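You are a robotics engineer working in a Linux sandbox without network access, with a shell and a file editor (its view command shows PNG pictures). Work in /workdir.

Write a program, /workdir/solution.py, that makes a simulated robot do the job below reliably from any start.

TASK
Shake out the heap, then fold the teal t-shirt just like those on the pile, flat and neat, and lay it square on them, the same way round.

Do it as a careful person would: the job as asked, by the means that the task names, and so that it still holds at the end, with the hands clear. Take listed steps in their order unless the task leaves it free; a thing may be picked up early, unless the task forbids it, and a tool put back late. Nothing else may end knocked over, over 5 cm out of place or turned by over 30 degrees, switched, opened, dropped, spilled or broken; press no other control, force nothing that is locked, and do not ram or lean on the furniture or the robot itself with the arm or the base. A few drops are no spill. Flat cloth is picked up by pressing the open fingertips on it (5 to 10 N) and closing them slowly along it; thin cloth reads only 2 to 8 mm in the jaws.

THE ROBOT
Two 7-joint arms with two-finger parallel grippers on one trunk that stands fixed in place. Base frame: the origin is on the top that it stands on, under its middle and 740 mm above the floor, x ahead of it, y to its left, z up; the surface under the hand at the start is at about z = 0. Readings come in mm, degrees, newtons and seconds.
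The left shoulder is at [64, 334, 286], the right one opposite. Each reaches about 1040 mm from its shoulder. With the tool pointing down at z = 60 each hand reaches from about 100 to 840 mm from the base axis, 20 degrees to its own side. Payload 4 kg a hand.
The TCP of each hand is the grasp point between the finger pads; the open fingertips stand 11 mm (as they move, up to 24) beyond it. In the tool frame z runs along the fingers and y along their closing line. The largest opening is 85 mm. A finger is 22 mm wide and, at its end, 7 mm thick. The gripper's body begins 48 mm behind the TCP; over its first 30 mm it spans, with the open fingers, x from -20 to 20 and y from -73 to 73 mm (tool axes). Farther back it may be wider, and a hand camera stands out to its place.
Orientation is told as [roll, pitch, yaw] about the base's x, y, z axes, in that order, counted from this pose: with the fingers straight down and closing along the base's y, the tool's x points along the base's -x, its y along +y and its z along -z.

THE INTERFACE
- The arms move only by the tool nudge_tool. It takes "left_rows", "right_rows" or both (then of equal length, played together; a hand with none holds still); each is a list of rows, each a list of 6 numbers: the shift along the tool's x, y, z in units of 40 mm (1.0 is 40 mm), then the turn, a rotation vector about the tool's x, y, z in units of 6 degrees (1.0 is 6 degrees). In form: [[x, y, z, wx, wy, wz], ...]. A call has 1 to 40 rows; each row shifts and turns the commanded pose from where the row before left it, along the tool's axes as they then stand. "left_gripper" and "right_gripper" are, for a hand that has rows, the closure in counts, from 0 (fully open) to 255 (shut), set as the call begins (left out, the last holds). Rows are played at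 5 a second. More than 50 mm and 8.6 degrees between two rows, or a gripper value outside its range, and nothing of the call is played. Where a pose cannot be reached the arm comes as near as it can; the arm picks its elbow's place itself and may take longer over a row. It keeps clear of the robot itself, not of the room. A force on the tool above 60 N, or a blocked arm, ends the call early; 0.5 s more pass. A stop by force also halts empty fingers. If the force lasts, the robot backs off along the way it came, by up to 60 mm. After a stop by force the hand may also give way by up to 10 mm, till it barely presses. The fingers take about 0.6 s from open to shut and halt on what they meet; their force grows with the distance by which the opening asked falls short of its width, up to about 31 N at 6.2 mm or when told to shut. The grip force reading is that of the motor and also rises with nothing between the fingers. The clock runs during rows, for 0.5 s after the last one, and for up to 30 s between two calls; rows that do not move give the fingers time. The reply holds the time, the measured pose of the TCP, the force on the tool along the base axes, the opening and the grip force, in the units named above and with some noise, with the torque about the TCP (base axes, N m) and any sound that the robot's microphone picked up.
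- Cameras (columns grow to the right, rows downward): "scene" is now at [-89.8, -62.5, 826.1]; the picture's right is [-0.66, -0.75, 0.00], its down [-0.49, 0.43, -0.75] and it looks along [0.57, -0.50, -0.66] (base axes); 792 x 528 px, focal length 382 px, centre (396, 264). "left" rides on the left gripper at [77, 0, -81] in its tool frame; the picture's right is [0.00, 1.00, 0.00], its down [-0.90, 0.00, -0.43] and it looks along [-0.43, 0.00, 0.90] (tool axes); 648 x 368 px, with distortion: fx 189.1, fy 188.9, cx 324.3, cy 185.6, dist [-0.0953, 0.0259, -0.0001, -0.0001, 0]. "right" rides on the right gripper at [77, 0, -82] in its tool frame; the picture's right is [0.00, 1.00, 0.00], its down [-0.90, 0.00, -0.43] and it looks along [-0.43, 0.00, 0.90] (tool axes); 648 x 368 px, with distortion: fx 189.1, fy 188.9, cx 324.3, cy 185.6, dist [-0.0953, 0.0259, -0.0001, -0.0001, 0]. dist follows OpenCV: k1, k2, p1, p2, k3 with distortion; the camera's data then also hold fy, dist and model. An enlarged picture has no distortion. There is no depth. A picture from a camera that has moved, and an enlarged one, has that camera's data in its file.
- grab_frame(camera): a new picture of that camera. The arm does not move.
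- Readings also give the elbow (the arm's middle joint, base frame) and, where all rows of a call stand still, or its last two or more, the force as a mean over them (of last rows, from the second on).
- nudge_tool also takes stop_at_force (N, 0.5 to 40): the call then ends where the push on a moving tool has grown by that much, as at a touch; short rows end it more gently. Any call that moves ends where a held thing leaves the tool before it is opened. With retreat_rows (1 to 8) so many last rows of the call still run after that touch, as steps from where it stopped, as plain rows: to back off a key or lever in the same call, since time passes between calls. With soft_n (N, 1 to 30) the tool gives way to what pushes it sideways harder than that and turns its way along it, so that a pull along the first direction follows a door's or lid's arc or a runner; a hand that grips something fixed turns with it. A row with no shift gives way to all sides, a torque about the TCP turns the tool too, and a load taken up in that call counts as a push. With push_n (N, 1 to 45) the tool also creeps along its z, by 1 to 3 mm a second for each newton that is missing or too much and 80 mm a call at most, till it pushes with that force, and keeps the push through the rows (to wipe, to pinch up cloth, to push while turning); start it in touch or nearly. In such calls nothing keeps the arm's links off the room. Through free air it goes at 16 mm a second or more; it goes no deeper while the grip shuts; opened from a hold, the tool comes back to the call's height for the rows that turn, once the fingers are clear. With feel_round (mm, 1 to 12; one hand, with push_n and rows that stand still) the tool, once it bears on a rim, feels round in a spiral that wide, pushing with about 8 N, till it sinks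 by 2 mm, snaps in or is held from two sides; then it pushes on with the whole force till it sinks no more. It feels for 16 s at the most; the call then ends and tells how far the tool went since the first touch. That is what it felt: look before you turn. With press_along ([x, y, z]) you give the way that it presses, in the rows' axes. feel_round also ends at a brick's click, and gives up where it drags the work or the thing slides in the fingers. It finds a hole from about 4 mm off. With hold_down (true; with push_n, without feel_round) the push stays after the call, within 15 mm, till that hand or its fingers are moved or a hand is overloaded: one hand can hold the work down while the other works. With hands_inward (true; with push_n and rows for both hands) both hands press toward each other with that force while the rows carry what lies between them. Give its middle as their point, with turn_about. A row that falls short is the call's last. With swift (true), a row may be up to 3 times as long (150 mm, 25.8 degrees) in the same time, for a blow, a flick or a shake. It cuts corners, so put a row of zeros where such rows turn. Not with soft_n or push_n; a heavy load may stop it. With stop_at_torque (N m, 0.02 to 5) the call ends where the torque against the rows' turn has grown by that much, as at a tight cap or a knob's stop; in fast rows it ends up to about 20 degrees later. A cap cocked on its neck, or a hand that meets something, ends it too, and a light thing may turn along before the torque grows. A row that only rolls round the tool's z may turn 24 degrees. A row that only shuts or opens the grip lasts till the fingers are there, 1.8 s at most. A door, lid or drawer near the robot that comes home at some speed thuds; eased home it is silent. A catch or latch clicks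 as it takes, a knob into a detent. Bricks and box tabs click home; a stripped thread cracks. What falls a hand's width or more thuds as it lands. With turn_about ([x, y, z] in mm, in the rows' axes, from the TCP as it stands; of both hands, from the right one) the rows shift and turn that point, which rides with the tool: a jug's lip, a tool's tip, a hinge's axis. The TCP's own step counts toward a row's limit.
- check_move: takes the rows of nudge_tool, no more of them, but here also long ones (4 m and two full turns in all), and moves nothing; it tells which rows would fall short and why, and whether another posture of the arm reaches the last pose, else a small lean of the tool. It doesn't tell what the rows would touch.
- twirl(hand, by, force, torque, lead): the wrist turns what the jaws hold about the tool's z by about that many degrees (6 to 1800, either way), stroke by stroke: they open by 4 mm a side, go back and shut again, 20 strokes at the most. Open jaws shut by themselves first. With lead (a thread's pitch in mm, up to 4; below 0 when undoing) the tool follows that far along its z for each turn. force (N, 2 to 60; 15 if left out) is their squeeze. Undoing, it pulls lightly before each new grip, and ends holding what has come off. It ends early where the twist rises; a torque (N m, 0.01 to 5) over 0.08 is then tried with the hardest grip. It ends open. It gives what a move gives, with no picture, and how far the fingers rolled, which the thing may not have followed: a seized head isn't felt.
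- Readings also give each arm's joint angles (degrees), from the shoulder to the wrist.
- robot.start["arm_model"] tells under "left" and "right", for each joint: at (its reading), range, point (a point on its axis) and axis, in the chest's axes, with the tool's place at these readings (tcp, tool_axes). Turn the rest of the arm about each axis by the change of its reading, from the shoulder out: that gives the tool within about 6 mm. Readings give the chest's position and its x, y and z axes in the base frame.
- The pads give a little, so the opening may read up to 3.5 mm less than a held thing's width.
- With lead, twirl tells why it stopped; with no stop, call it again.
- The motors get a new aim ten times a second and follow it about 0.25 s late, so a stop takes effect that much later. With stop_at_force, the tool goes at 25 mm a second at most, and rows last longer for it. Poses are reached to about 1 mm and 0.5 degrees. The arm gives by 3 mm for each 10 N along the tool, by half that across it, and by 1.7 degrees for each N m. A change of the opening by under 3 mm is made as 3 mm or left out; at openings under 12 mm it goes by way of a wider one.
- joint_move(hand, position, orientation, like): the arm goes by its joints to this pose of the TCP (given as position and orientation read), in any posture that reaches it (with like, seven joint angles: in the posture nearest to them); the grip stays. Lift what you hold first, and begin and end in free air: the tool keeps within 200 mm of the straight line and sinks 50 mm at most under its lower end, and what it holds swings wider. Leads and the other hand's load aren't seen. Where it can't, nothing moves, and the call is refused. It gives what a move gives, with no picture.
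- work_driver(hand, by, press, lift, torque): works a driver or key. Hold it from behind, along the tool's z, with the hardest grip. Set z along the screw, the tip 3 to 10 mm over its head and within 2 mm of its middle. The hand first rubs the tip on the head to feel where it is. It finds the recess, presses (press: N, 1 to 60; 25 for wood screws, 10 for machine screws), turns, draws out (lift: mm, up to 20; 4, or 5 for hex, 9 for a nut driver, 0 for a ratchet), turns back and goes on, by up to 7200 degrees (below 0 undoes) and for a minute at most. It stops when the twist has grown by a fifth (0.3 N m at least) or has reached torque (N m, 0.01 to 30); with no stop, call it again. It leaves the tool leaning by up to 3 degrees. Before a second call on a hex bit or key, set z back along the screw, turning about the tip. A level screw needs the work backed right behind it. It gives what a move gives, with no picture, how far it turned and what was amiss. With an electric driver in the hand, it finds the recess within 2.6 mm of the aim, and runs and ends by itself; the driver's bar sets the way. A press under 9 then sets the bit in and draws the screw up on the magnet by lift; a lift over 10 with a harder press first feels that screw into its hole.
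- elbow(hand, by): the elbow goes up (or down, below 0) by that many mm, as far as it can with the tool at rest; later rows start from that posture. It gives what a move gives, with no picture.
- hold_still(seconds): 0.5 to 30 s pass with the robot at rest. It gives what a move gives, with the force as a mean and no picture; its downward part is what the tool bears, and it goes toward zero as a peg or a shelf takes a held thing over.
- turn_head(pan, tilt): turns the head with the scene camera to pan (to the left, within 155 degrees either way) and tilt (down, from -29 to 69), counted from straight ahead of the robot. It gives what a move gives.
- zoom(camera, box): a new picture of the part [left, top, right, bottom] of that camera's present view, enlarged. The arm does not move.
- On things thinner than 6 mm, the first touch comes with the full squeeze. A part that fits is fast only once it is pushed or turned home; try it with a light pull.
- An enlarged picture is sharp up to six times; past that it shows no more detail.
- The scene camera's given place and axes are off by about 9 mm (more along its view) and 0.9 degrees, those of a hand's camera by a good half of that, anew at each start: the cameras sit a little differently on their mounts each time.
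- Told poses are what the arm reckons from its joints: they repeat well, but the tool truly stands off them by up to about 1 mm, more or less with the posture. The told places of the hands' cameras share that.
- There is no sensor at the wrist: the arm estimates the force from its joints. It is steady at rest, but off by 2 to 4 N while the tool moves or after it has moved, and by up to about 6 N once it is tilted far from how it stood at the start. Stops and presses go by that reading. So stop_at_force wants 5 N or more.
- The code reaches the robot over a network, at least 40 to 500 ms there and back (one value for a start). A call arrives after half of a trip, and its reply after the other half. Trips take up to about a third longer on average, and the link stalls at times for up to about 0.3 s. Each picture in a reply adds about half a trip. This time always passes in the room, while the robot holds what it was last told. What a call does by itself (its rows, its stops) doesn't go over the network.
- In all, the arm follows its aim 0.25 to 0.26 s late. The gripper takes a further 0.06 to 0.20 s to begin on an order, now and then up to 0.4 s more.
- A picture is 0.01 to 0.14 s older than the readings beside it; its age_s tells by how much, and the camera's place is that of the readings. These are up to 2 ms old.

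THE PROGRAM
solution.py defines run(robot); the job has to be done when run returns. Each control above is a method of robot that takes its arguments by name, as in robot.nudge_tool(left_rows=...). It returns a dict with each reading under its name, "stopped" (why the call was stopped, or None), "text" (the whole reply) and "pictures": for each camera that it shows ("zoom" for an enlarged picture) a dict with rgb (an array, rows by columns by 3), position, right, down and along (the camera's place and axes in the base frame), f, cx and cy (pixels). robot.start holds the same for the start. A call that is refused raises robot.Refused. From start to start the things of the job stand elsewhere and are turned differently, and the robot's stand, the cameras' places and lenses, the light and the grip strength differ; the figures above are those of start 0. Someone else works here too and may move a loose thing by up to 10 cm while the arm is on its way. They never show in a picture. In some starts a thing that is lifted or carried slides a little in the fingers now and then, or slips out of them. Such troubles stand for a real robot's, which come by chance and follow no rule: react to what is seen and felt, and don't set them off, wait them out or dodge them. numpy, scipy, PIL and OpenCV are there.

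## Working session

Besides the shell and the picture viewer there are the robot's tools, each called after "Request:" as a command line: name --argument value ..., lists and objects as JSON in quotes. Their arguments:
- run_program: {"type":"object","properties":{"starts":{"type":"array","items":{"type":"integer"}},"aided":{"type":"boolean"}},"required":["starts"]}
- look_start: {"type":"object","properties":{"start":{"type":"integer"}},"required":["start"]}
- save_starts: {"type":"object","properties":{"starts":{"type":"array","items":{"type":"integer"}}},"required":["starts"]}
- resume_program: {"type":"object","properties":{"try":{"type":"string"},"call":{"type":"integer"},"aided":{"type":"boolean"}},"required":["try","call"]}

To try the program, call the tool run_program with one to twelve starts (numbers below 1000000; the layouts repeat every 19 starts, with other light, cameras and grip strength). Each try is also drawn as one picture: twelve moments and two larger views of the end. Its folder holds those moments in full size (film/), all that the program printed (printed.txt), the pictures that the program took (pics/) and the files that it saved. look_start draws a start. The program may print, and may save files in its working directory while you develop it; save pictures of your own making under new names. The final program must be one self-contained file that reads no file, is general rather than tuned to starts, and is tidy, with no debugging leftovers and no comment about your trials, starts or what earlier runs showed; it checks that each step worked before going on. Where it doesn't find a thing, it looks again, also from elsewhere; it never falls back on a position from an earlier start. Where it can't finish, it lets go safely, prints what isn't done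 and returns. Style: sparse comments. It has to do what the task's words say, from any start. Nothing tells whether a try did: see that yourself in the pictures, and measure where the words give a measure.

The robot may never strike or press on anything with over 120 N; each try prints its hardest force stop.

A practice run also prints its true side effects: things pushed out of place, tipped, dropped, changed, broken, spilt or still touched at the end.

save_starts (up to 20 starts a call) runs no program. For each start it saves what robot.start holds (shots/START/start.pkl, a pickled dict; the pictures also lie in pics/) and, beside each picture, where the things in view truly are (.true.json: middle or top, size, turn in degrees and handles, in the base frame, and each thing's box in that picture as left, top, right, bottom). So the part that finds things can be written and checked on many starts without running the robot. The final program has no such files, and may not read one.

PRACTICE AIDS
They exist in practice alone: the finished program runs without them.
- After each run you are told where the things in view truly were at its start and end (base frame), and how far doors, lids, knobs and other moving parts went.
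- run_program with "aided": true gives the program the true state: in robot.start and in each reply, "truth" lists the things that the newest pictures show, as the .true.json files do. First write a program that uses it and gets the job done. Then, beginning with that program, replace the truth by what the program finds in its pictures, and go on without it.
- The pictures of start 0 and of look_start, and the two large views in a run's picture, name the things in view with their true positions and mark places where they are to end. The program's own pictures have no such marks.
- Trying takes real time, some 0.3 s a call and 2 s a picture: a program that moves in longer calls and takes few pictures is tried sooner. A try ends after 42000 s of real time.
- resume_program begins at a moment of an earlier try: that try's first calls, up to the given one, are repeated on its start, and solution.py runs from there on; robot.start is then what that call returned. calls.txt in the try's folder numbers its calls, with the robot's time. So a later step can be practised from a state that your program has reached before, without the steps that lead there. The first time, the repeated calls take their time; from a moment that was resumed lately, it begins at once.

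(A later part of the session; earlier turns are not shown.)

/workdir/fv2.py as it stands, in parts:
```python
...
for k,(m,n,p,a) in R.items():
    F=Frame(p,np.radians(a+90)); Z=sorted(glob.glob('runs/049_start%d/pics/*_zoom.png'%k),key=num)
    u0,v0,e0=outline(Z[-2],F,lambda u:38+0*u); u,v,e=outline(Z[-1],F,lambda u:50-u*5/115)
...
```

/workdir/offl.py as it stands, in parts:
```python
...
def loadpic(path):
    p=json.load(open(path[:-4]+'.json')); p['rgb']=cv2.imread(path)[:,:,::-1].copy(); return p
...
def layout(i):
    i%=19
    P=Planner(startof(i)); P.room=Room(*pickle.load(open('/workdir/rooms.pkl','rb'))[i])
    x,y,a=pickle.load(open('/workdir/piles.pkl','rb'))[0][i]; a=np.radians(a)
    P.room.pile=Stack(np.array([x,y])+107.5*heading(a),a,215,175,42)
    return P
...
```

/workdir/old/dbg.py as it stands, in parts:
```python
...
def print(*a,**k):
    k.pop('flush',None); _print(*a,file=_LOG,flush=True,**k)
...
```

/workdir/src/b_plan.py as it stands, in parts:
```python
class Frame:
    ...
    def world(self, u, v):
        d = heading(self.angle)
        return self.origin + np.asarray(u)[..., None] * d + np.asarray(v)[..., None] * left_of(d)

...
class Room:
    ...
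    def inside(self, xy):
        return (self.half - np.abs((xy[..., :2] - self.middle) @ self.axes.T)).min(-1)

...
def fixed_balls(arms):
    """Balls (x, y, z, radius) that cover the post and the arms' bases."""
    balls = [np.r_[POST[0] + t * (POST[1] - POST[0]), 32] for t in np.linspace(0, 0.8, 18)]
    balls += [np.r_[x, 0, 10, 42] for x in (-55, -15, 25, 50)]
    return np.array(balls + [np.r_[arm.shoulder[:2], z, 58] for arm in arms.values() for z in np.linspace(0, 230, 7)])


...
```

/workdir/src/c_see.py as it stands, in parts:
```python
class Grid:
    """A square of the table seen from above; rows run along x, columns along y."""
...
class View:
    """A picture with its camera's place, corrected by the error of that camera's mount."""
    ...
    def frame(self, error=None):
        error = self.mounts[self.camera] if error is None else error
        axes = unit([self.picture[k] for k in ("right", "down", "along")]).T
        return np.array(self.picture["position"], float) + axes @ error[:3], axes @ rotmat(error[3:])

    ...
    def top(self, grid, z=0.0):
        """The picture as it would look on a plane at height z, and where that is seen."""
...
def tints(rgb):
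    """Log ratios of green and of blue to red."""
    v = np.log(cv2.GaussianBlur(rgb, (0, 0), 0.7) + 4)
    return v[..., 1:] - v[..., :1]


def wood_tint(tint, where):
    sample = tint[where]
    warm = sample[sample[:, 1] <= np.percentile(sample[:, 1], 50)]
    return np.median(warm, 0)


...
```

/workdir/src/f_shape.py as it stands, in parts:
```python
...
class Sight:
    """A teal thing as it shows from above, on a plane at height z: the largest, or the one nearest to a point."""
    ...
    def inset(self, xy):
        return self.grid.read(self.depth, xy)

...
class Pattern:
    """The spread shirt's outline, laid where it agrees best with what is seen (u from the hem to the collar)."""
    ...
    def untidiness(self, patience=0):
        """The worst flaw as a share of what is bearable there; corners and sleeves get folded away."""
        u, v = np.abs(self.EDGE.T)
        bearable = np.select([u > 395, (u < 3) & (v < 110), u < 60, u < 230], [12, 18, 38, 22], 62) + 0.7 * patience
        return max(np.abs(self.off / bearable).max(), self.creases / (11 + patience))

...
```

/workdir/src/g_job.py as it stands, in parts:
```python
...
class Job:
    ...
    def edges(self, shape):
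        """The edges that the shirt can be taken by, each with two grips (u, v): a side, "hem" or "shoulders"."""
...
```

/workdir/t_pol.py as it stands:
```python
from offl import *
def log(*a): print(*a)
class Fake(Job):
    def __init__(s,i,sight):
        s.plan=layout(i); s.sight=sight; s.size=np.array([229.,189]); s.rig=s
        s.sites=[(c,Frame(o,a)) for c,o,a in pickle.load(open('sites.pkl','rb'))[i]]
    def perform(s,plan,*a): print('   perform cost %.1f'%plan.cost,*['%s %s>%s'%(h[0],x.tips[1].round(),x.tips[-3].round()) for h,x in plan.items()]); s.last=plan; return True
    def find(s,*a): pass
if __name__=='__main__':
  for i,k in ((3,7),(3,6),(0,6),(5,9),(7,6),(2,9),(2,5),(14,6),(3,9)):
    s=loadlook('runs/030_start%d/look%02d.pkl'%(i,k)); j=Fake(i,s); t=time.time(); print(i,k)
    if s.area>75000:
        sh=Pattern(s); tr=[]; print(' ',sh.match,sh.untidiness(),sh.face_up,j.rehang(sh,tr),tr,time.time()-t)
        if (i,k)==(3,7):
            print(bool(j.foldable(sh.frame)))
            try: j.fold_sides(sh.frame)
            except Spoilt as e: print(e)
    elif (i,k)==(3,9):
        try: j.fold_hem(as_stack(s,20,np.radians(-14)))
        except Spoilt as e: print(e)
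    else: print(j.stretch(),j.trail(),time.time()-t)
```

Request:
run_program --starts '[293,294,295,296,297,298,299,300,301,302,303,304]' --aided false

```text
start 293: the program ran to its end; ended at 1703 s after 566 calls; force stops 0; side effects: none; picture: runs/050_start293/film.png
truly, at the start (base frame, mm): teal t-shirt middle [308.0, -54.0, 32.0], its own corners (two of the hem, then the upper outer ends) [[270.0, 16.0, 1.0], [307.0, -47.0, 1.0], [236.0, -139.0, 1.0], [355.0, 26.0, 1.0]], the middle of its top edge [320.0, -141.0, 5.0], 20% lying open
truly, at the end (base frame, mm): teal t-shirt middle [-167.0, 206.0, 57.0], its own corners (two of the hem, then the upper outer ends) [[-184.0, 108.0, 51.0], [-220.0, 147.0, 46.0], [-129.0, 145.0, 62.0], [-221.0, 177.0, 65.0]], the middle of its top edge [-211.0, 94.0, 43.0], 27% lying open; folded teal t-shirt middle [-174.0, 194.0, 31.0], turned 159.0 degrees; folded teal t-shirt middle [-171.0, 185.0, 10.0], turned 157.0 degrees
Folding the shirt anew: a side did not fold straight
Folding the shirt anew: its collar is not in the middle
The shirt lies folded on the pile.

start 294: the program ran to its end; ended at 1337 s after 483 calls; force stops 0; side effects: none; picture: runs/050_start294/film.png
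truly, at the start (base frame, mm): teal t-shirt middle [211.0, -502.0, 32.0], its own corners (two of the hem, then the upper outer ends) [[285.0, -530.0, 1.0], [216.0, -507.0, 1.0], [209.0, -391.0, 1.0], [229.0, -594.0, 1.0]], the middle of its top edge [145.0, -445.0, 5.0], 21% lying open; folded teal t-shirt middle [366.0, -37.0, 31.0], turned 60.0 degrees; folded teal t-shirt middle [358.0, -40.0, 10.0], turned 58.0 degrees
truly, at the end (base frame, mm): teal t-shirt middle [373.0, -42.0, 55.0], its own corners (two of the hem, then the upper outer ends) [[276.0, -28.0, 46.0], [308.0, 52.0, 50.0], [354.0, -50.0, 67.0], [372.0, 22.0, 57.0]], the middle of its top edge [276.0, 15.0, 43.0], 27% lying open; folded teal t-shirt middle [366.0, -37.0, 31.0], turned 60.0 degrees; folded teal t-shirt middle [358.0, -40.0, 10.0], turned 58.0 degrees
Folding the shirt anew: it is larger than those on the pile
Folding the shirt anew: a side did not fold straight
The shirt lies folded on the pile.

start 295: the program ran to its end; ended at 478 s after 164 calls; force stops 0; side effects: none; picture: runs/050_start295/film.png
truly, at the start (base frame, mm): teal t-shirt middle [486.0, -240.0, 32.0], its own corners (two of the hem, then the upper outer ends) [[545.0, -187.0, 1.0], [492.0, -238.0, 1.0], [387.0, -189.0, 1.0], [575.0, -268.0, 1.0]], the middle of its top edge [404.0, -271.0, 5.0], 20% lying open
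truly, at the end (base frame, mm): teal t-shirt middle [215.0, 229.0, 55.0], its own corners (two of the hem, then the upper outer ends) [[189.0, 129.0, 49.0], [129.0, 166.0, 51.0], [209.0, 223.0, 53.0], [150.0, 243.0, 55.0]], the middle of its top edge [164.0, 127.0, 48.0], 26% lying open; folded teal t-shirt middle [213.0, 219.0, 31.0], turned 151.0 degrees; folded teal t-shirt middle [215.0, 203.0, 10.0], turned 148.0 degrees
The shirt lies folded on the pile.

start 296: the program ran to its end; ended at 431 s after 156 calls; force stops 0; side effects: none; picture: runs/050_start296/film.png
truly, at the start (base frame, mm): teal t-shirt middle [499.0, -453.0, 32.0], its own corners (two of the hem, then the upper outer ends) [[535.0, -382.0, 1.0], [504.0, -448.0, 1.0], [388.0, -443.0, 1.0], [592.0, -445.0, 1.0]], the middle of its top edge [435.0, -512.0, 5.0], 20% lying open; folded teal t-shirt middle [255.0, -22.0, 31.0], turned 114.0 degrees; folded teal t-shirt middle [250.0, -31.0, 10.0], turned 112.0 degrees
truly, at the end (base frame, mm): teal t-shirt middle [260.0, -21.0, 56.0], its own corners (two of the hem, then the upper outer ends) [[197.0, -129.0, 45.0], [157.0, -35.0, 54.0], [255.0, -42.0, 53.0], [218.0, 9.0, 53.0]], the middle of its top edge [157.0, -59.0, 48.0], 26% lying open; folded teal t-shirt middle [255.0, -22.0, 31.0], turned 114.0 degrees; folded teal t-shirt middle [250.0, -31.0, 10.0], turned 112.0 degrees
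The shirt lies folded on the pile.

start 297: the program ran to its end; ended at 1664 s after 577 calls; force stops 0; side effects: none; picture: runs/050_start297/film.png
truly, at the start (base frame, mm): teal t-shirt middle [199.0, -473.0, 32.0], its own corners (two of the hem, then the upper outer ends) [[277.0, -489.0, 1.0], [205.0, -478.0, 1.0], [180.0, -364.0, 1.0], [230.0, -561.0, 1.0]], the middle of its top edge [125.0, -427.0, 5.0], 20% lying open; folded teal t-shirt middle [371.0, -113.0, 31.0], turned 68.0 degrees; folded teal t-shirt middle [361.0, -118.0, 10.0], turned 65.0 degrees
truly, at the end (base frame, mm): teal t-shirt middle [379.0, -118.0, 57.0], its own corners (two of the hem, then the upper outer ends) [[288.0, -126.0, 44.0], [312.0, -56.0, 44.0], [321.0, -135.0, 58.0], [362.0, -53.0, 50.0]], the middle of its top edge [272.0, -68.0, 43.0], 27% lying open; folded teal t-shirt middle [371.0, -114.0, 31.0], turned 68.0 degrees; folded teal t-shirt middle [361.0, -118.0, 10.0], turned 65.0 degrees
Folding the shirt anew: it is larger than those on the pile
Folding the shirt anew: its collar is not in the middle
The shirt lies folded on the pile.

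start 298: the program ran to its end; ended at 463 s after 148 calls; force stops 0; side effects: none; picture: runs/050_start298/film.png
truly, at the start (base frame, mm): teal t-shirt middle [609.0, -430.0, 32.0], its own corners (two of the hem, then the upper outer ends) [[657.0, -366.0, 1.0], [615.0, -426.0, 1.0], [502.0, -400.0, 1.0], [702.0, -439.0, 1.0]], the middle of its top edge [536.0, -476.0, 5.0], 20% lying open; folded teal t-shirt middle [395.0, -2.0, 31.0], turned 131.0 degrees; folded teal t-shirt middle [388.0, -8.0, 10.0], turned 128.0 degrees
truly, at the end (base frame, mm): teal t-shirt middle [401.0, 0.0, 56.0], its own corners (two of the hem, then the upper outer ends) [[350.0, -97.0, 47.0], [326.0, -47.0, 52.0], [383.0, 15.0, 53.0], [399.0, -61.0, 61.0]], the middle of its top edge [311.0, -65.0, 43.0], 26% lying open; folded teal t-shirt middle [395.0, -2.0, 31.0], turned 131.0 degrees; folded teal t-shirt middle [388.0, -8.0, 10.0], turned 128.0 degrees
The shirt lies folded on the pile.

start 299: the program ran to its end; ended at 940 s after 345 calls; force stops 0; side effects: none; picture: runs/050_start299/film.png
truly, at the start (base frame, mm): teal t-shirt middle [359.0, -60.0, 32.0], its own corners (two of the hem, then the upper outer ends) [[349.0, 19.0, 1.0], [361.0, -53.0, 1.0], [261.0, -113.0, 1.0], [432.0, -1.0, 1.0]], the middle of its top edge [338.0, -144.0, 5.0], 21% lying open
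truly, at the end (base frame, mm): teal t-shirt middle [-180.0, 194.0, 56.0], its own corners (two of the hem, then the upper outer ends) [[-130.0, 98.0, 50.0], [-204.0, 104.0, 48.0], [-123.0, 168.0, 55.0], [-202.0, 139.0, 59.0]], the middle of its top edge [-177.0, 82.0, 43.0], 26% lying open; folded teal t-shirt middle [-181.0, 188.0, 31.0], turned -172.0 degrees; folded teal t-shirt middle [-170.0, 177.0, 10.0], turned -174.0 degrees
Folding the shirt anew: something sticks out
The shirt lies folded on the pile.

start 300: the program ran to its end; ended at 4826 s after 1726 calls; force stops 0; side effects: none; picture: runs/050_start300/film.png
truly, at the start (base frame, mm): teal t-shirt middle [245.0, -266.0, 32.0], its own corners (two of the hem, then the upper outer ends) [[325.0, -273.0, 1.0], [251.0, -269.0, 1.0], [214.0, -160.0, 1.0], [287.0, -350.0, 1.0]], the middle of its top edge [166.0, -229.0, 5.0], 21% lying open
truly, at the end (base frame, mm): teal t-shirt middle [392.0, 282.0, 57.0], its own corners (two of the hem, then the upper outer ends) [[275.0, 273.0, 52.0], [308.0, 321.0, 51.0], [359.0, 250.0, 59.0], [381.0, 333.0, 55.0]], the middle of its top edge [281.0, 307.0, 45.0], 24% lying open; folded teal t-shirt middle [377.0, 285.0, 31.0], turned 79.0 degrees; folded teal t-shirt middle [367.0, 287.0, 10.0], turned 76.0 degrees
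Folding the shirt anew: the shirt did not fold up neatly
Folding the shirt anew: its collar does not lie on that of the pile
Folding the shirt anew: its collar is not in the middle
Folding the shirt anew: the shirt could not be spread out flat
Folding the shirt anew: its collar is not in the middle
Folding the shirt anew: the shirt could not be spread out flat
The shirt lies folded on the pile.

start 301: the program ran to its end; ended at 521 s after 167 calls; force stops 0; side effects: none; picture: runs/050_start301/film.png
truly, at the start (base frame, mm): teal t-shirt middle [379.0, -56.0, 32.0], its own corners (two of the hem, then the upper outer ends) [[382.0, 23.0, 1.0], [382.0, -50.0, 1.0], [275.0, -93.0, 1.0], [460.0, -10.0, 1.0]], the middle of its top edge [346.0, -137.0, 5.0], 20% lying open
truly, at the end (base frame, mm): teal t-shirt middle [-191.0, 238.0, 55.0], its own corners (two of the hem, then the upper outer ends) [[-159.0, 163.0, 48.0], [-197.0, 145.0, 51.0], [-164.0, 194.0, 58.0], [-228.0, 185.0, 53.0]], the middle of its top edge [-174.0, 123.0, 49.0], 27% lying open; folded teal t-shirt middle [-192.0, 225.0, 31.0], turned -167.0 degrees; folded teal t-shirt middle [-180.0, 215.0, 10.0], turned -170.0 degrees
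The shirt lies folded on the pile.

start 302: the program ran to its end; ended at 4199 s after 1457 calls; force stops 0; side effects: none; picture: runs/050_start302/film.png
truly, at the start (base frame, mm): teal t-shirt middle [315.0, -63.0, 32.0], its own corners (two of the hem, then the upper outer ends) [[293.0, 14.0, 1.0], [316.0, -56.0, 1.0], [227.0, -130.0, 1.0], [378.0, 6.0, 1.0]], the middle of its top edge [308.0, -150.0, 5.0], 20% lying open
truly, at the end (base frame, mm): teal t-shirt middle [-183.0, 239.0, 56.0], its own corners (two of the hem, then the upper outer ends) [[-152.0, 138.0, 54.0], [-212.0, 154.0, 50.0], [-144.0, 208.0, 65.0], [-192.0, 205.0, 48.0]], the middle of its top edge [-182.0, 125.0, 44.0], 25% lying open; folded teal t-shirt middle [-185.0, 222.0, 31.0], turned -179.0 degrees; folded teal t-shirt middle [-181.0, 212.0, 10.0], turned 179.0 degrees
Folding the shirt anew: its collar is rolled under
Folding the shirt anew: it is larger than those on the pile
Folding the shirt anew: the shirt did not fold up neatly
Folding the shirt anew: its collar is rolled under
Folding the shirt anew: its collar is rolled under
Folding the shirt anew: its collar is rolled under
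Folding the shirt anew: a side did not fold straight
The shirt lies folded on the pile.

start 303: the program ran to its end; ended at 1812 s after 614 calls; force stops 0; side effects: none; picture: runs/050_start303/film.png
truly, at the start (base frame, mm): teal t-shirt middle [267.0, -311.0, 32.0], its own corners (two of the hem, then the upper outer ends) [[339.0, -278.0, 1.0], [274.0, -311.0, 1.0], [188.0, -233.0, 1.0], [344.0, -364.0, 1.0]], the middle of its top edge [180.0, -316.0, 5.0], 21% lying open; folded teal t-shirt middle [362.0, 159.0, 31.0], turned 89.0 degrees; folded teal t-shirt middle [352.0, 157.0, 10.0], turned 86.0 degrees
truly, at the end (base frame, mm): teal t-shirt middle [368.0, 155.0, 55.0], its own corners (two of the hem, then the upper outer ends) [[266.0, 70.0, 30.0], [279.0, 177.0, 50.0], [348.0, 113.0, 65.0], [328.0, 198.0, 63.0]], the middle of its top edge [261.0, 162.0, 43.0], 27% lying open; folded teal t-shirt middle [362.0, 158.0, 31.0], turned 89.0 degrees; folded teal t-shirt middle [352.0, 157.0, 10.0], turned 86.0 degrees
Folding the shirt anew: the shirt did not fold up neatly
Folding the shirt anew: its collar is rolled under
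The shirt lies folded on the pile.

start 304: the program ran to its end; ended at 5217 s after 1909 calls; force stops 0; side effects: none; picture: runs/050_start304/film.png
truly, at the start (base frame, mm): teal t-shirt middle [622.0, -431.0, 32.0], its own corners (two of the hem, then the upper outer ends) [[693.0, -396.0, 1.0], [629.0, -431.0, 1.0], [540.0, -356.0, 1.0], [701.0, -481.0, 1.0]], the middle of its top edge [535.0, -439.0, 5.0], 20% lying open; folded teal t-shirt middle [420.0, 12.0, 31.0], turned 159.0 degrees; folded teal t-shirt middle [419.0, 2.0, 10.0], turned 157.0 degrees
truly, at the end (base frame, mm): teal t-shirt middle [433.0, 29.0, 56.0], its own corners (two of the hem, then the upper outer ends) [[432.0, -67.0, 43.0], [404.0, -51.0, 55.0], [388.0, 21.0, 56.0], [464.0, 37.0, 54.0]], the middle of its top edge [382.0, -81.0, 43.0], 27% lying open
Folding the shirt anew: it is larger than those on the pile
Folding the shirt anew: it is larger than those on the pile
Folding the shirt anew: it is larger than those on the pile
Folding the shirt anew: a side did not fold straight
Folding the shirt anew: a side did not fold straight
Folding the shirt anew: it is larger than those on the pile
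A carry had to be broken off.
Folding the shirt anew: the shirt did not fold up neatly
Folding the shirt anew: the shirt did not fold up neatly
A carry had to be broken off.
Folding the shirt anew: the shirt did not fold up neatly
Not done: something sticks out
```

```bash
cd /workdir; md5sum solution.py runs/050_start293/solution.py
R='R={293:((-167,206),(-211,94,43),(-174,194),159),294:((373,-42),(276,15,43),(366,-37),60),295:((215,229),(164,127,48),(213,219),151),296:((260,-21),(157,-59,48),(255,-22),114),297:((379,-118),(272,-68,43),(371,-114),68),298:((401,0),(311,-65,43),(395,-2),131),299:((-180,194),(-177,82,43),(-181,188),-172),300:((392,282),(281,307,45),(377,285),79),301:((-191,238),(-174,123,49),(-192,225),-167),302:((-183,239),(-182,125,44),(-185,222),-179),303:((368,155),(261,162,43),(362,158),89),304:((433,29),(382,-81,43),(420,12),159)}'
cp fv.py old/fv049.py; sed -i "s/^R=.*/$R/; s/049/050/g" fv.py; sed -i 's/049/050/g' fv2.py; OMP_NUM_THREADS=1 python3 fv.py; OMP_NUM_THREADS=1 python3 fv2.py
```

```text
770ba45ecd6ce9fe344cedf93d5ae7ec  solution.py
770ba45ecd6ce9fe344cedf93d5ae7ec  runs/050_start293/solution.py
293 620_zoom.png L 241 W 185 middle [-14.   2.] neck [107.   1.] 43
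294 535_zoom.png L 228 W 177 middle [-9.  1.] neck [104.  -0.] 43
295 196_zoom.png L 226 W 181 middle [-10.  -3.] neck [104.   2.] 48
296 185_zoom.png L 224 W 186 middle [-5.  1.] neck [105.  -6.] 48
297 632_zoom.png L 236 W 180 middle [-9.  1.] neck [109.  -6.] 43
298 179_zoom.png L 224 W 181 middle [-6.  2.] neck [105.  -8.] 43
299 389_zoom.png L 226 W 181 middle [-6.  2.] neck [106. -11.] 43
300 1806_zoom.png L 228 W 169 middle [-15.   0.] neck [98. -3.] 45
301 199_zoom.png L 230 W 180 middle [-12.   4.] neck [103.  -5.] 49
302 1530_zoom.png L 233 W 180 middle [-17.   2.] neck [97.  1.] 44
303 674_zoom.png L 224 W 192 middle [-6.  3.] neck [101.  -2.] 43
304 1986_zoom.png L 238 W 196 middle [-21.   6.] neck [100.  -2.] 43
293 pile L 225 W 184 u -108 118 v -94 90 | shirt L 246 W 188 u -120 126 v -93 95 eye z 553.0 565.0
294 pile L 218 W 179 u -111 106 v -87 92 | shirt L 232 W 180 u -108 124 v -92 88 eye z 524.0 542.0
295 pile L 222 W 181 u -110 112 v -90 92 | shirt L 229 W 184 u -108 120 v -90 95 eye z 526.0 574.0
296 pile L 220 W 180 u -110 110 v -92 88 | shirt L 227 W 190 u -105 122 v -92 98 eye z 531.0 562.0
297 pile L 222 W 181 u -122 100 v -94 86 | shirt L 240 W 186 u -124 116 v -104 82 eye z 535.0 568.0
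298 pile L 220 W 180 u -112 109 v -84 95 | shirt L 228 W 186 u -106 123 v -92 94 eye z 587.0 526.0
299 pile L 218 W 180 u -116 101 v -84 95 | shirt L 230 W 186 u -120 110 v -90 96 eye z 543.0 557.0
300 pile L 216 W 176 u -112 104 v -78 98 | shirt L 232 W 173 u -108 124 v -81 92 eye z 539.0 549.0
301 pile L 220 W 180 u -112 108 v -97 83 | shirt L 234 W 186 u -122 112 v -92 93 eye z 526.0 521.0
302 pile L 223 W 182 u -107 116 v -92 90 | shirt L 236 W 184 u -118 118 v -94 90 eye z 567.0 520.0
303 pile L 219 W 180 u -107 112 v -86 94 | shirt L 227 W 196 u -110 117 v -84 111 eye z 576.0 522.0
304 pile L 225 W 182 u -108 118 v -88 94 | shirt L 240 W 197 u -123 118 v -88 110 eye z 548.0 574.0
```

View /workdir/v/final050.png

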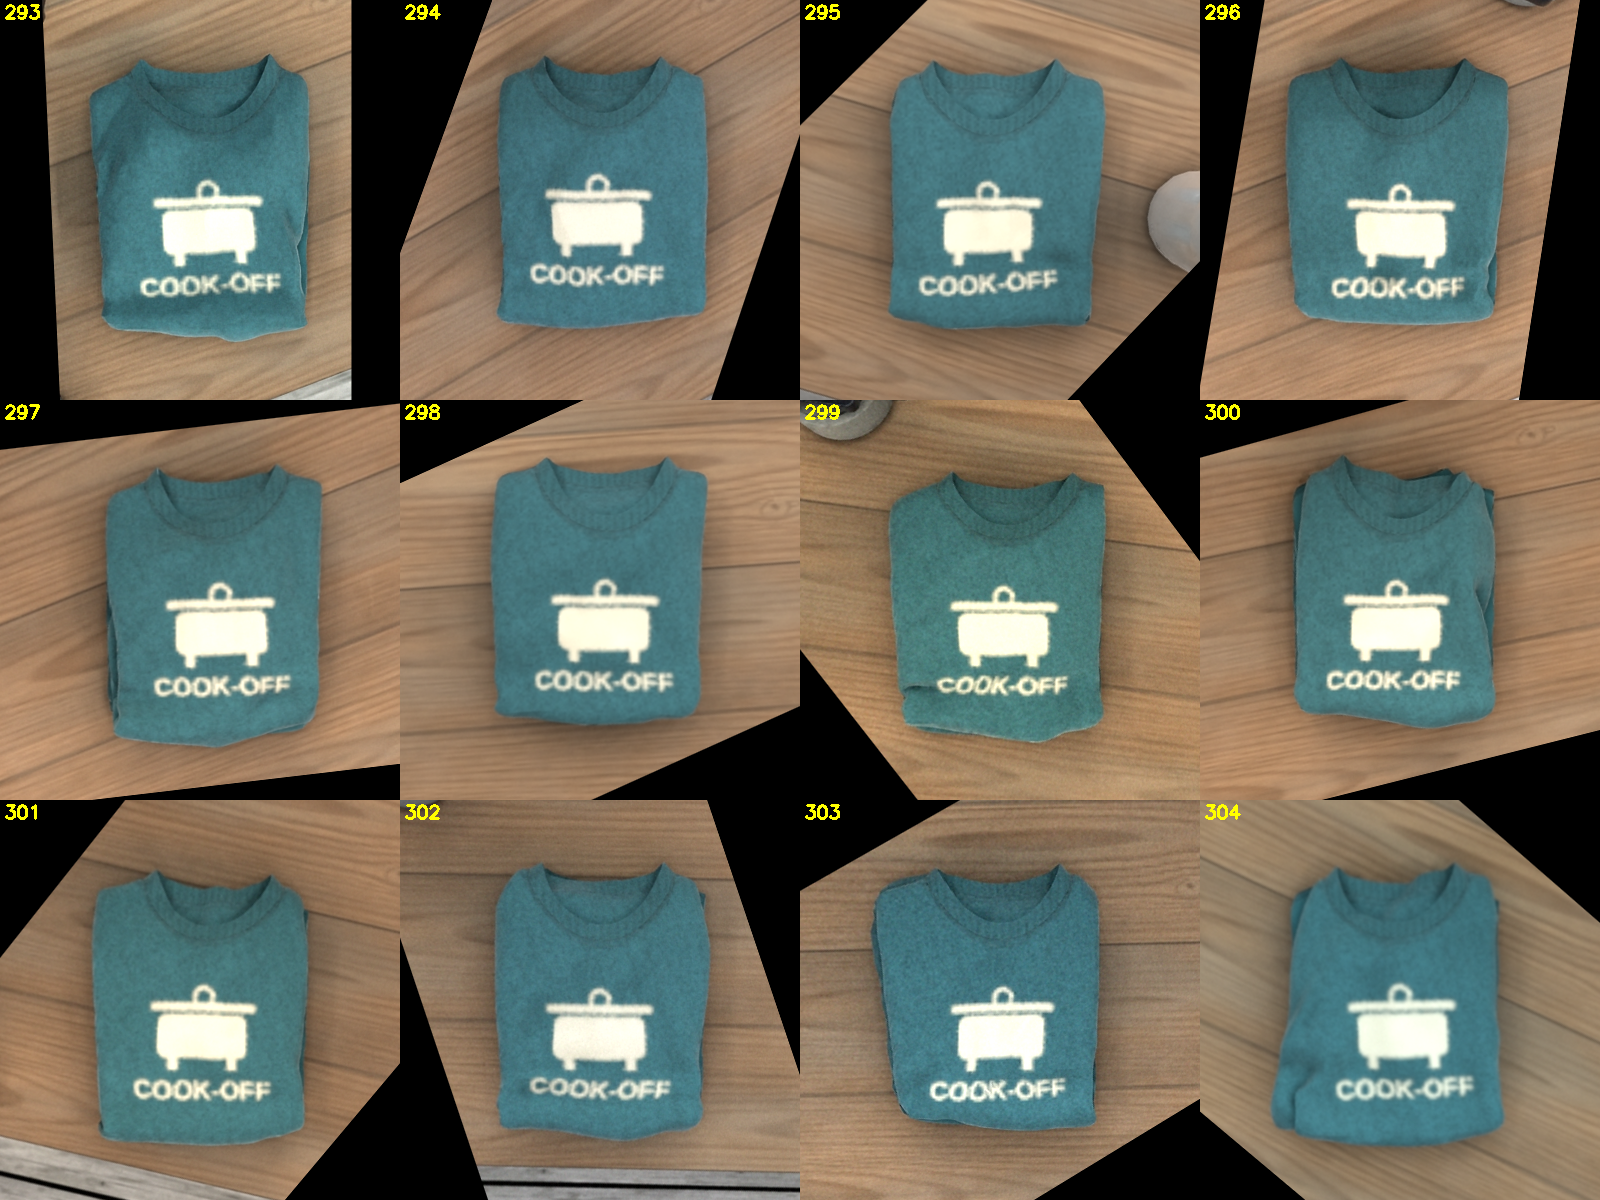

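View /workdir/runs/050_start303/film.png

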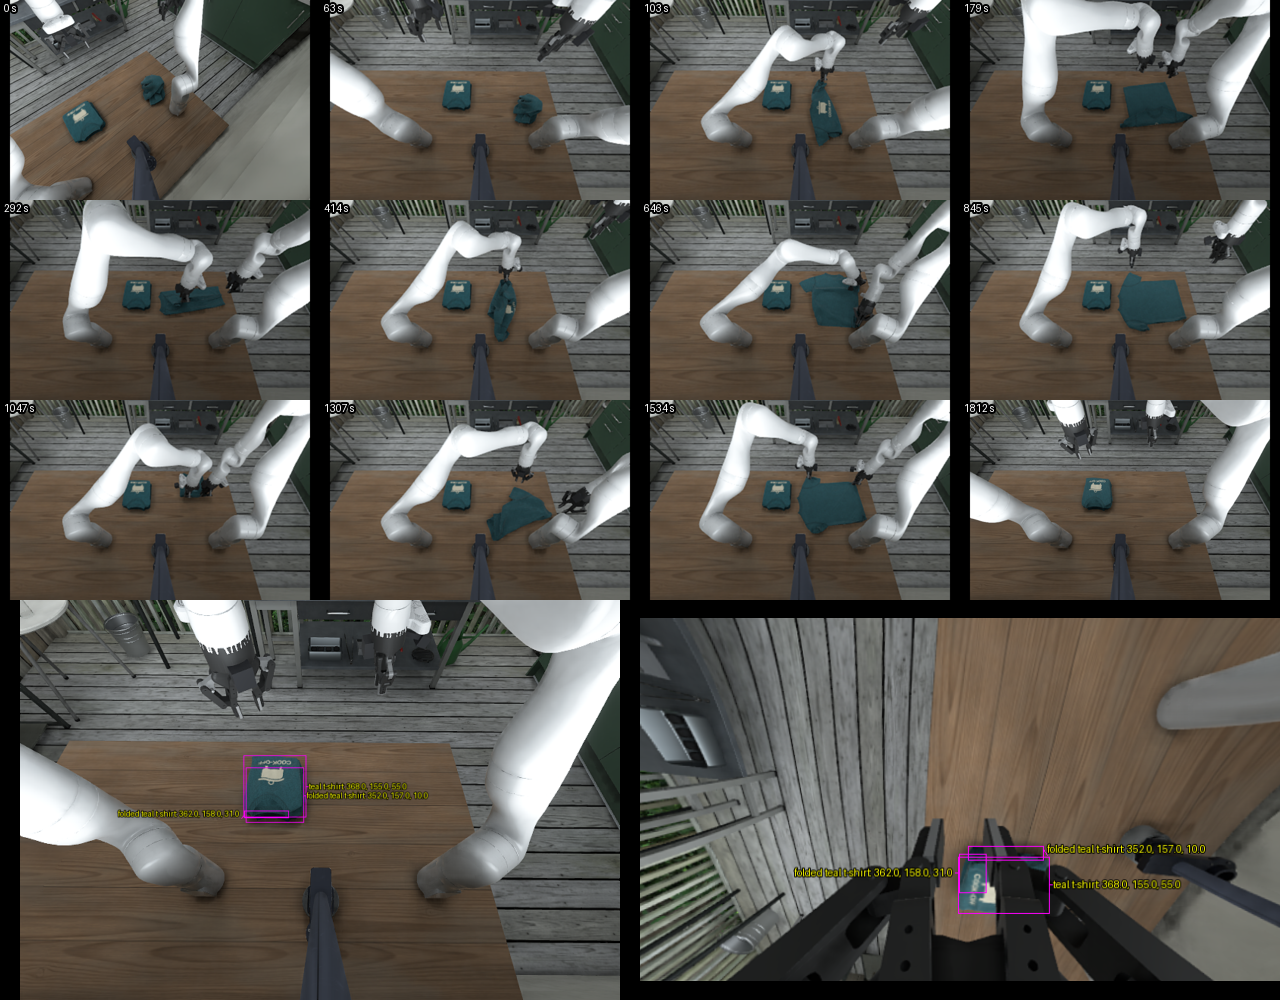

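View /workdir/runs/050_start300/film.png

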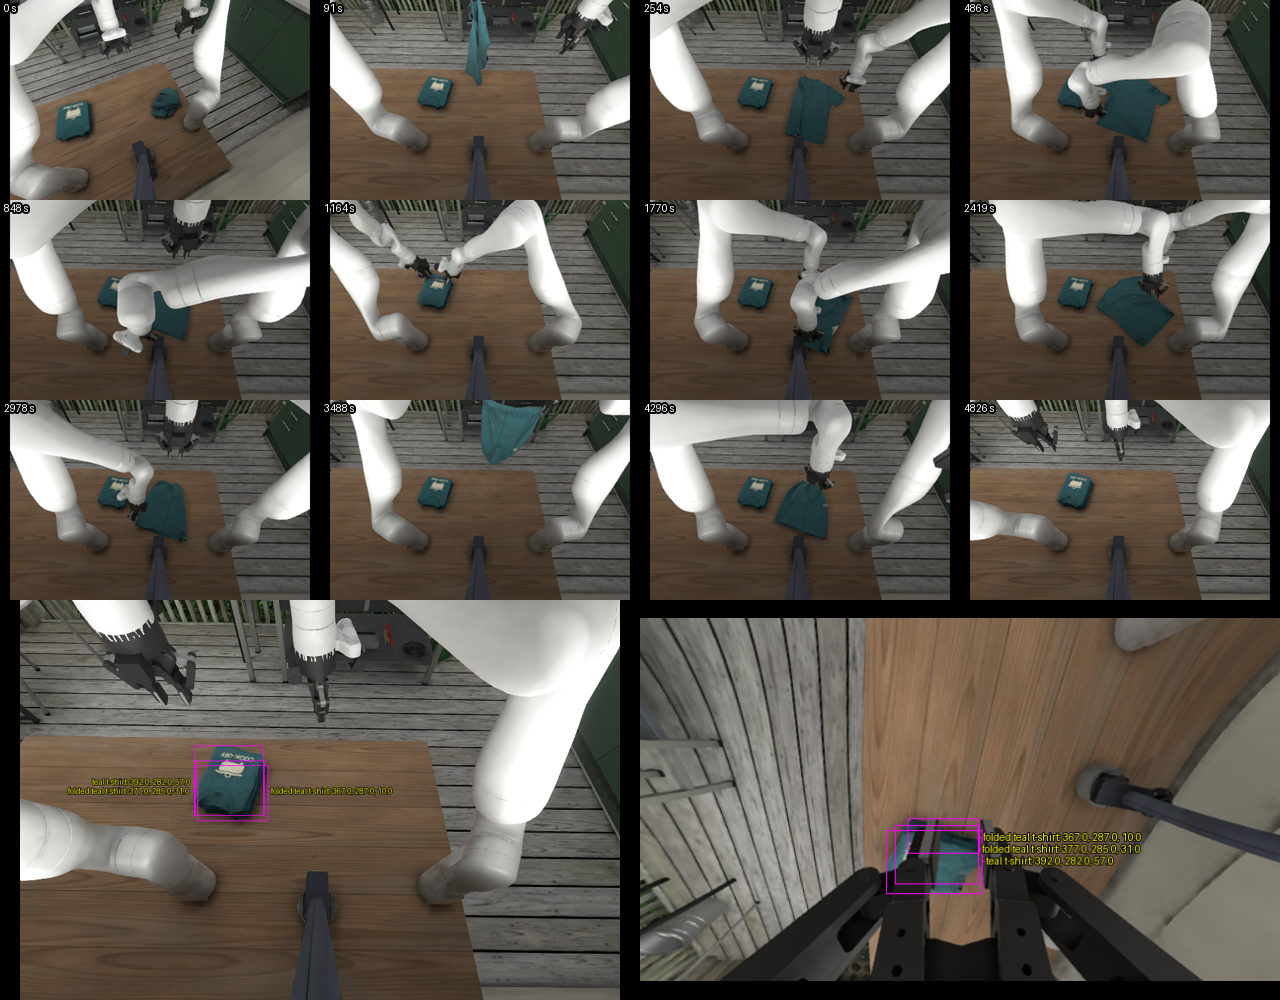

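View /workdir/runs/050_start304/film.png

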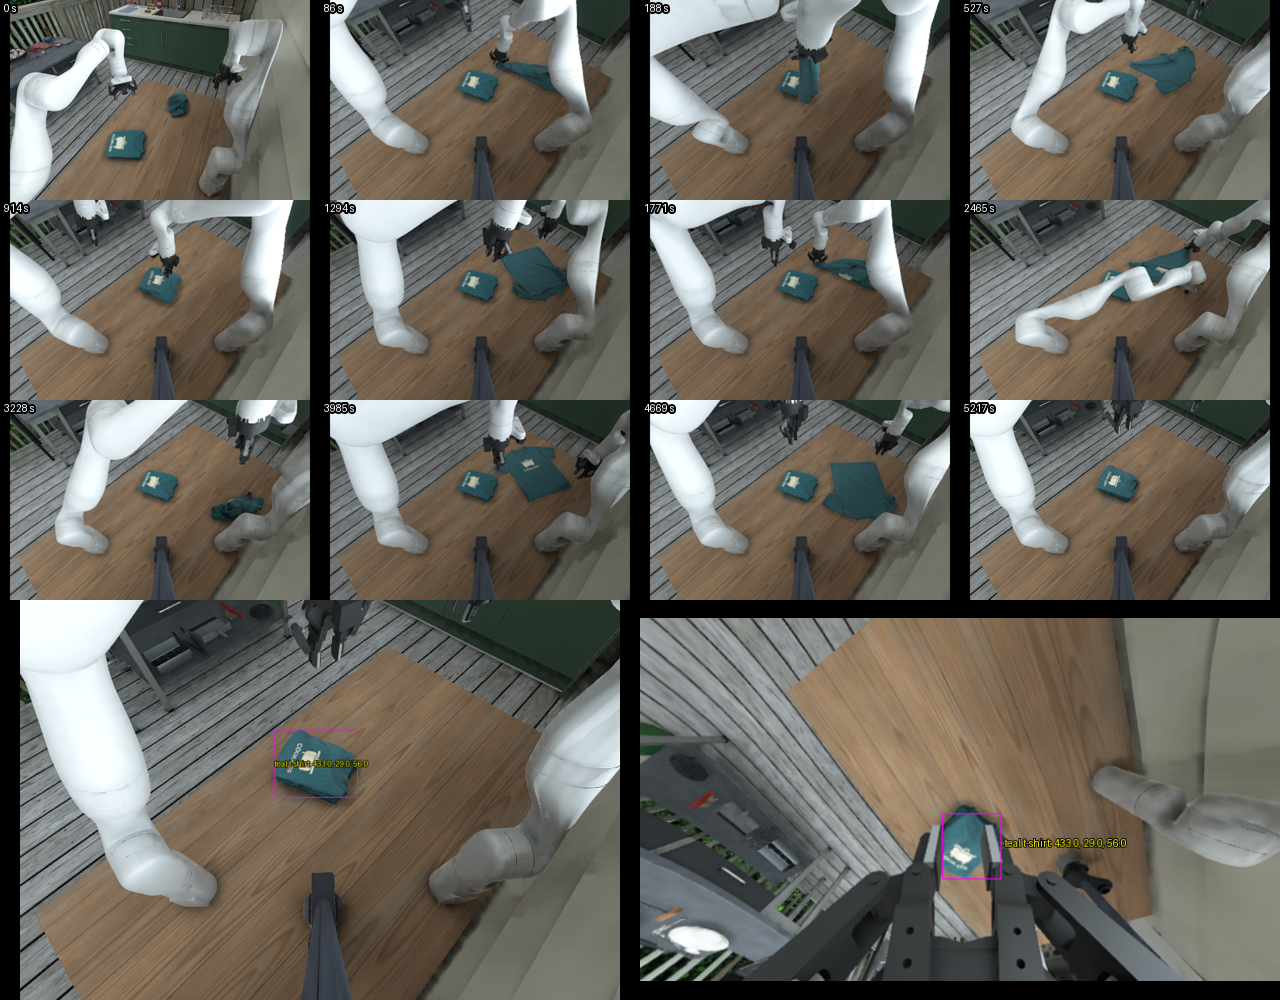

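```bash
cd /workdir; cat > zs.py <<'EOF'
import glob,os,sys,cv2,numpy as np
Z=sorted(glob.glob(sys.argv[1]+'/pics/*_zoom.png'),key=lambda s:int(os.path.basename(s).split('_')[0])); print(len(Z))
Z=Z[int(sys.argv[2]):int(sys.argv[3])]; ims=[]
for f in Z:
    im=cv2.imread(f); s=148/max(im.shape[:2]); im=cv2.resize(im,None,fx=s,fy=s,interpolation=cv2.INTER_AREA); c=np.zeros((150,150,3),'u1'); c[:im.shape[0],:im.shape[1]]=np.clip(im*1.4,0,255)
    cv2.putText(c,os.path.basename(f).split('_')[0],(2,12),0,0.4,(0,255,255),1); ims.append(c)
while len(ims)%11: ims.append(ims[0]*0)
cv2.imwrite('v/zs.png',np.vstack([np.hstack(ims[i:i+11]) for i in range(0,len(ims),11)]))
EOF
python3 zs.py runs/050_start300 0 88; ls runs/050_start300/pics | wc -l
```

```text
126
536
```

View /workdir/v/zs.png

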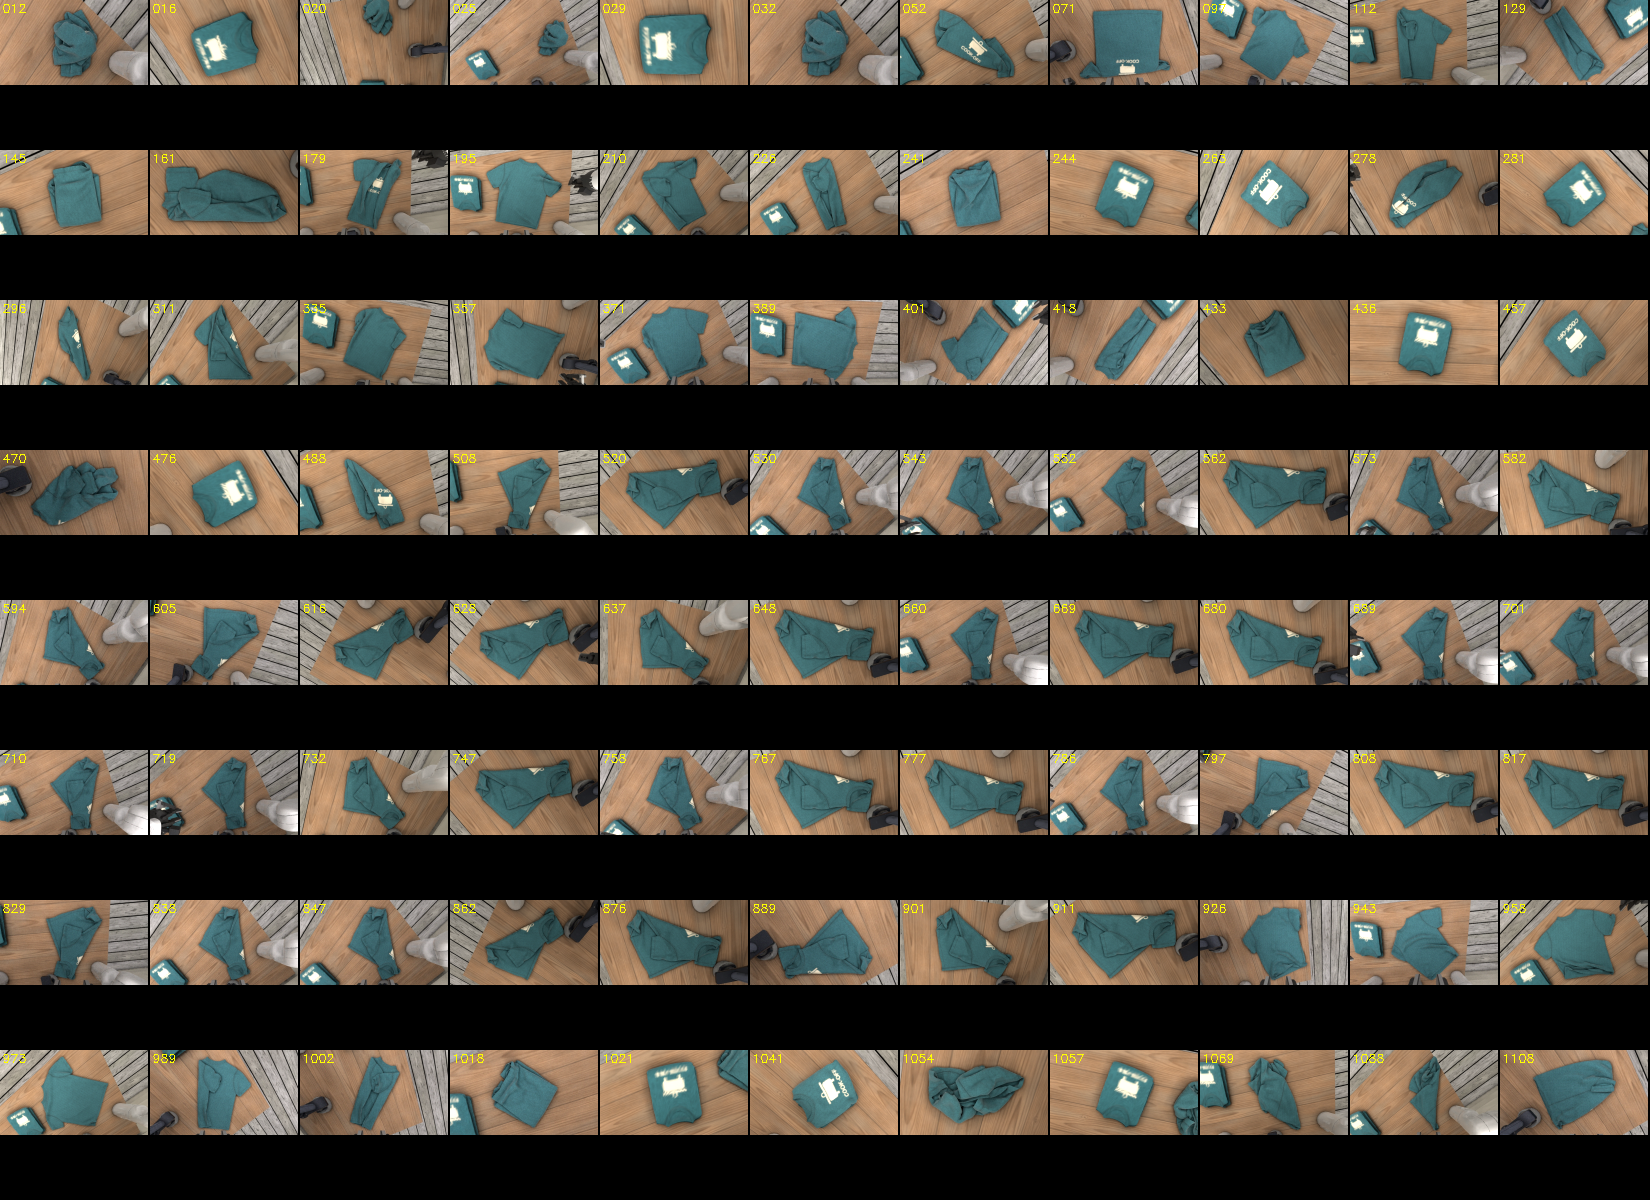

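```bash
cd /workdir; sed -i 's/np.zeros((150,150,3)/np.zeros((90,150,3)/' zs.py; python3 zs.py runs/050_start300 85 126; sed -n '510,532p' runs/050_start300/calls.txt | awk '{printf "%s %s; ",$2,$4}'; echo; cat > t_loop.py <<'EOF'
from t_pol import *
def sight(run,n,i):
    P=layout(i); p=loadpic('runs/%s/pics/%03d_zoom.png'%(run,n)); v=View(p,'left',{'left':np.zeros(6)},fixed_balls(P.arms))
    g=Grid(v.frame()[0],600,6.); rgb,seen=v.top(g); wood=wood_tint(tints(rgb),seen&(P.room.inside(g.xy)>20))
    r=Sight(v,wood,P.room,v.frame()[0],8,None,600,4.); return Sight(v,wood,P.room,r.middle,8)
if __name__=='__main__':
  Z=sorted(int(os.path.basename(s).split('_')[0]) for s in glob.glob('runs/050_start300/pics/*_zoom.png'))
  for n in Z[36:41]+Z[71:74]+Z[87:118:3]:
    s=sight('050_start300',n,15); j=Fake(15,s); sh=Pattern(s); E=j.edges(sh)
    print(n,'mid',s.middle.round(),'area %.0f match %.2f untidy %.1f up %s ang %.0f'%(s.area,sh.match,sh.untidiness(),sh.face_up,np.degrees(sh.frame.angle)),{e:(sh.frame.world(*g.T).round().tolist(),s.inset(sh.frame.world(*g.T)).round().tolist()) for e,g in E.items()})
EOF
OMP_NUM_THREADS=1 python3 t_loop.py | cut -c1-260
```

```text
126
1468.2 nudge_tool; 1470.6 joint_move; 1473.1 joint_move; 1475.3 joint_move; 1477.1 joint_move; 1477.5 grab_frame; 1478.2 zoom; 1483.4 joint_move; 1487.7 joint_move; 1489.2 nudge_tool; 1490.7 nudge_tool; 1492.3 nudge_tool; 1496.0 joint_move; 1502.2 joint_move; 1502.5 grab_frame; 1503.2 zoom; 1511.1 joint_move; 1513.2 joint_move; 1515.4 joint_move; 1517.5 joint_move; 1519.0 nudge_tool; 1520.6 nudge_tool; 1522.1 nudge_tool; 
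508 mid [ 230. -169.] area 74948 match 0.44 untidy 16.3 up False ang 193 {-1: ([[352.0, -57.0], [47.0, -52.0]], [13.0, 17.0])}
520 mid [ 246. -160.] area 74872 match 0.44 untidy 16.3 up False ang 193 {-1: ([[366.0, -48.0], [62.0, -45.0]], [14.0, 17.0])}
530 mid [ 250. -171.] area 79056 match 0.45 untidy 15.8 up False ang 193 {-1: ([[375.0, -58.0], [62.0, -49.0]], [13.0, 17.0]), 'hem': ([[406.0, -294.0], [375.0, -58.0]], [16.0, 13.0])}
543 mid [ 250. -172.] area 78908 match 0.45 untidy 15.8 up False ang 193 {-1: ([[375.0, -57.0], [63.0, -49.0]], [12.0, 17.0]), 'hem': ([[407.0, -295.0], [375.0, -57.0]], [16.0, 12.0])}
552 mid [ 251. -169.] area 78808 match 0.45 untidy 15.9 up False ang 193 {-1: ([[376.0, -55.0], [64.0, -47.0]], [13.0, 17.0]), 'hem': ([[406.0, -294.0], [376.0, -55.0]], [17.0, 13.0])}
889 mid [ 242. -161.] area 78724 match 0.45 untidy 15.9 up False ang 193 {-1: ([[367.0, -48.0], [54.0, -40.0]], [14.0, 17.0])}
901 mid [ 238. -159.] area 75024 match 0.44 untidy 16.3 up False ang 193 {-1: ([[357.0, -47.0], [55.0, -43.0]], [13.0, 16.0])}
911 mid [ 244. -160.] area 74928 match 0.44 untidy 16.3 up False ang 194 {-1: ([[364.0, -47.0], [61.0, -45.0]], [13.0, 17.0])}
1108 mid [276. -25.] area 89616 match 0.33 untidy 8.3 up False ang 341 {1: ([[165.0, 128.0], [442.0, 16.0]], [14.0, 19.0]), 'hem': ([[165.0, 128.0], [92.0, -119.0]], [14.0, 13.0])}
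1154 mid [279. -30.] area 93316 match 0.36 untidy 6.8 up False ang 340 {1: ([[183.0, 130.0], [427.0, 36.0]], [16.0, 19.0]), 'hem': ([[183.0, 130.0], [89.0, -139.0]], [16.0, 4.0])}
1217 mid [259. -26.] area 90588 match 0.41 untidy 8.2 up False ang 343 {1: ([[161.0, 125.0], [423.0, 30.0]], [16.0, 19.0]), 'hem': ([[161.0, 125.0], [82.0, -144.0]], [16.0, 14.0])}
1275 mid [289. -32.] area 97540 match 0.42 untidy 7.1 up False ang 344 {1: ([[192.0, 130.0], [444.0, 44.0]], [14.0, 19.0]), 'hem': ([[192.0, 130.0], [111.0, -149.0]], [14.0, 14.0])}
1333 mid [281. -27.] area 97368 match 0.43 untidy 6.9 up False ang 341 {1: ([[188.0, 148.0], [427.0, 48.0]], [14.0, 19.0]), 'hem': ([[188.0, 148.0], [92.0, -129.0]], [14.0, 14.0])}
1387 mid [247. -18.] area 85112 match 0.36 untidy 12.3 up False ang 257 {-1: ([[141.0, 145.0], [79.0, -119.0]], [16.0, 14.0]), 'hem': ([[403.0, 29.0], [141.0, 145.0]], [19.0, 16.0])}
1458 mid [277. -27.] area 96932 match 0.37 untidy 6.4 up False ang 341 {1: ([[168.0, 143.0], [430.0, 36.0]], [13.0, 19.0]), 'hem': ([[168.0, 143.0], [97.0, -130.0]], [13.0, 15.0])}
1512 mid [274. -22.] area 97112 match 0.41 untidy 6.6 up False ang 342 {1: ([[174.0, 143.0], [414.0, 54.0]], [14.0, 19.0]), 'hem': ([[174.0, 143.0], [91.0, -129.0]], [14.0, 16.0])}
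1572 mid [262. -24.] area 93292 match 0.43 untidy 8.3 up False ang 341 {1: ([[176.0, 136.0], [403.0, 53.0]], [15.0, 19.0]), 'hem': ([[176.0, 136.0], [80.0, -127.0]], [15.0, 13.0])}
1630 mid [275. -25.] area 89716 match 0.41 untidy 8.9 up True ang 341 {1: ([[194.0, 136.0], [400.0, 57.0]], [15.0, 19.0]), 'hem': ([[194.0, 136.0], [100.0, -134.0]], [15.0, 15.0])}
1693 mid [364. -87.] area 129780 match 0.70 untidy 2.3 up False ang 107 {1: ([[280.0, -304.0], [147.0, -10.0]], [14.0, 11.0]), -1: ([[551.0, -226.0], [478.0, 98.0]], [13.0, 17.0]), 'hem': ([[280.0, -304.0], [551.0, -226.0]], [14.0, 13.0]), 'shoulders': ([[186.
```

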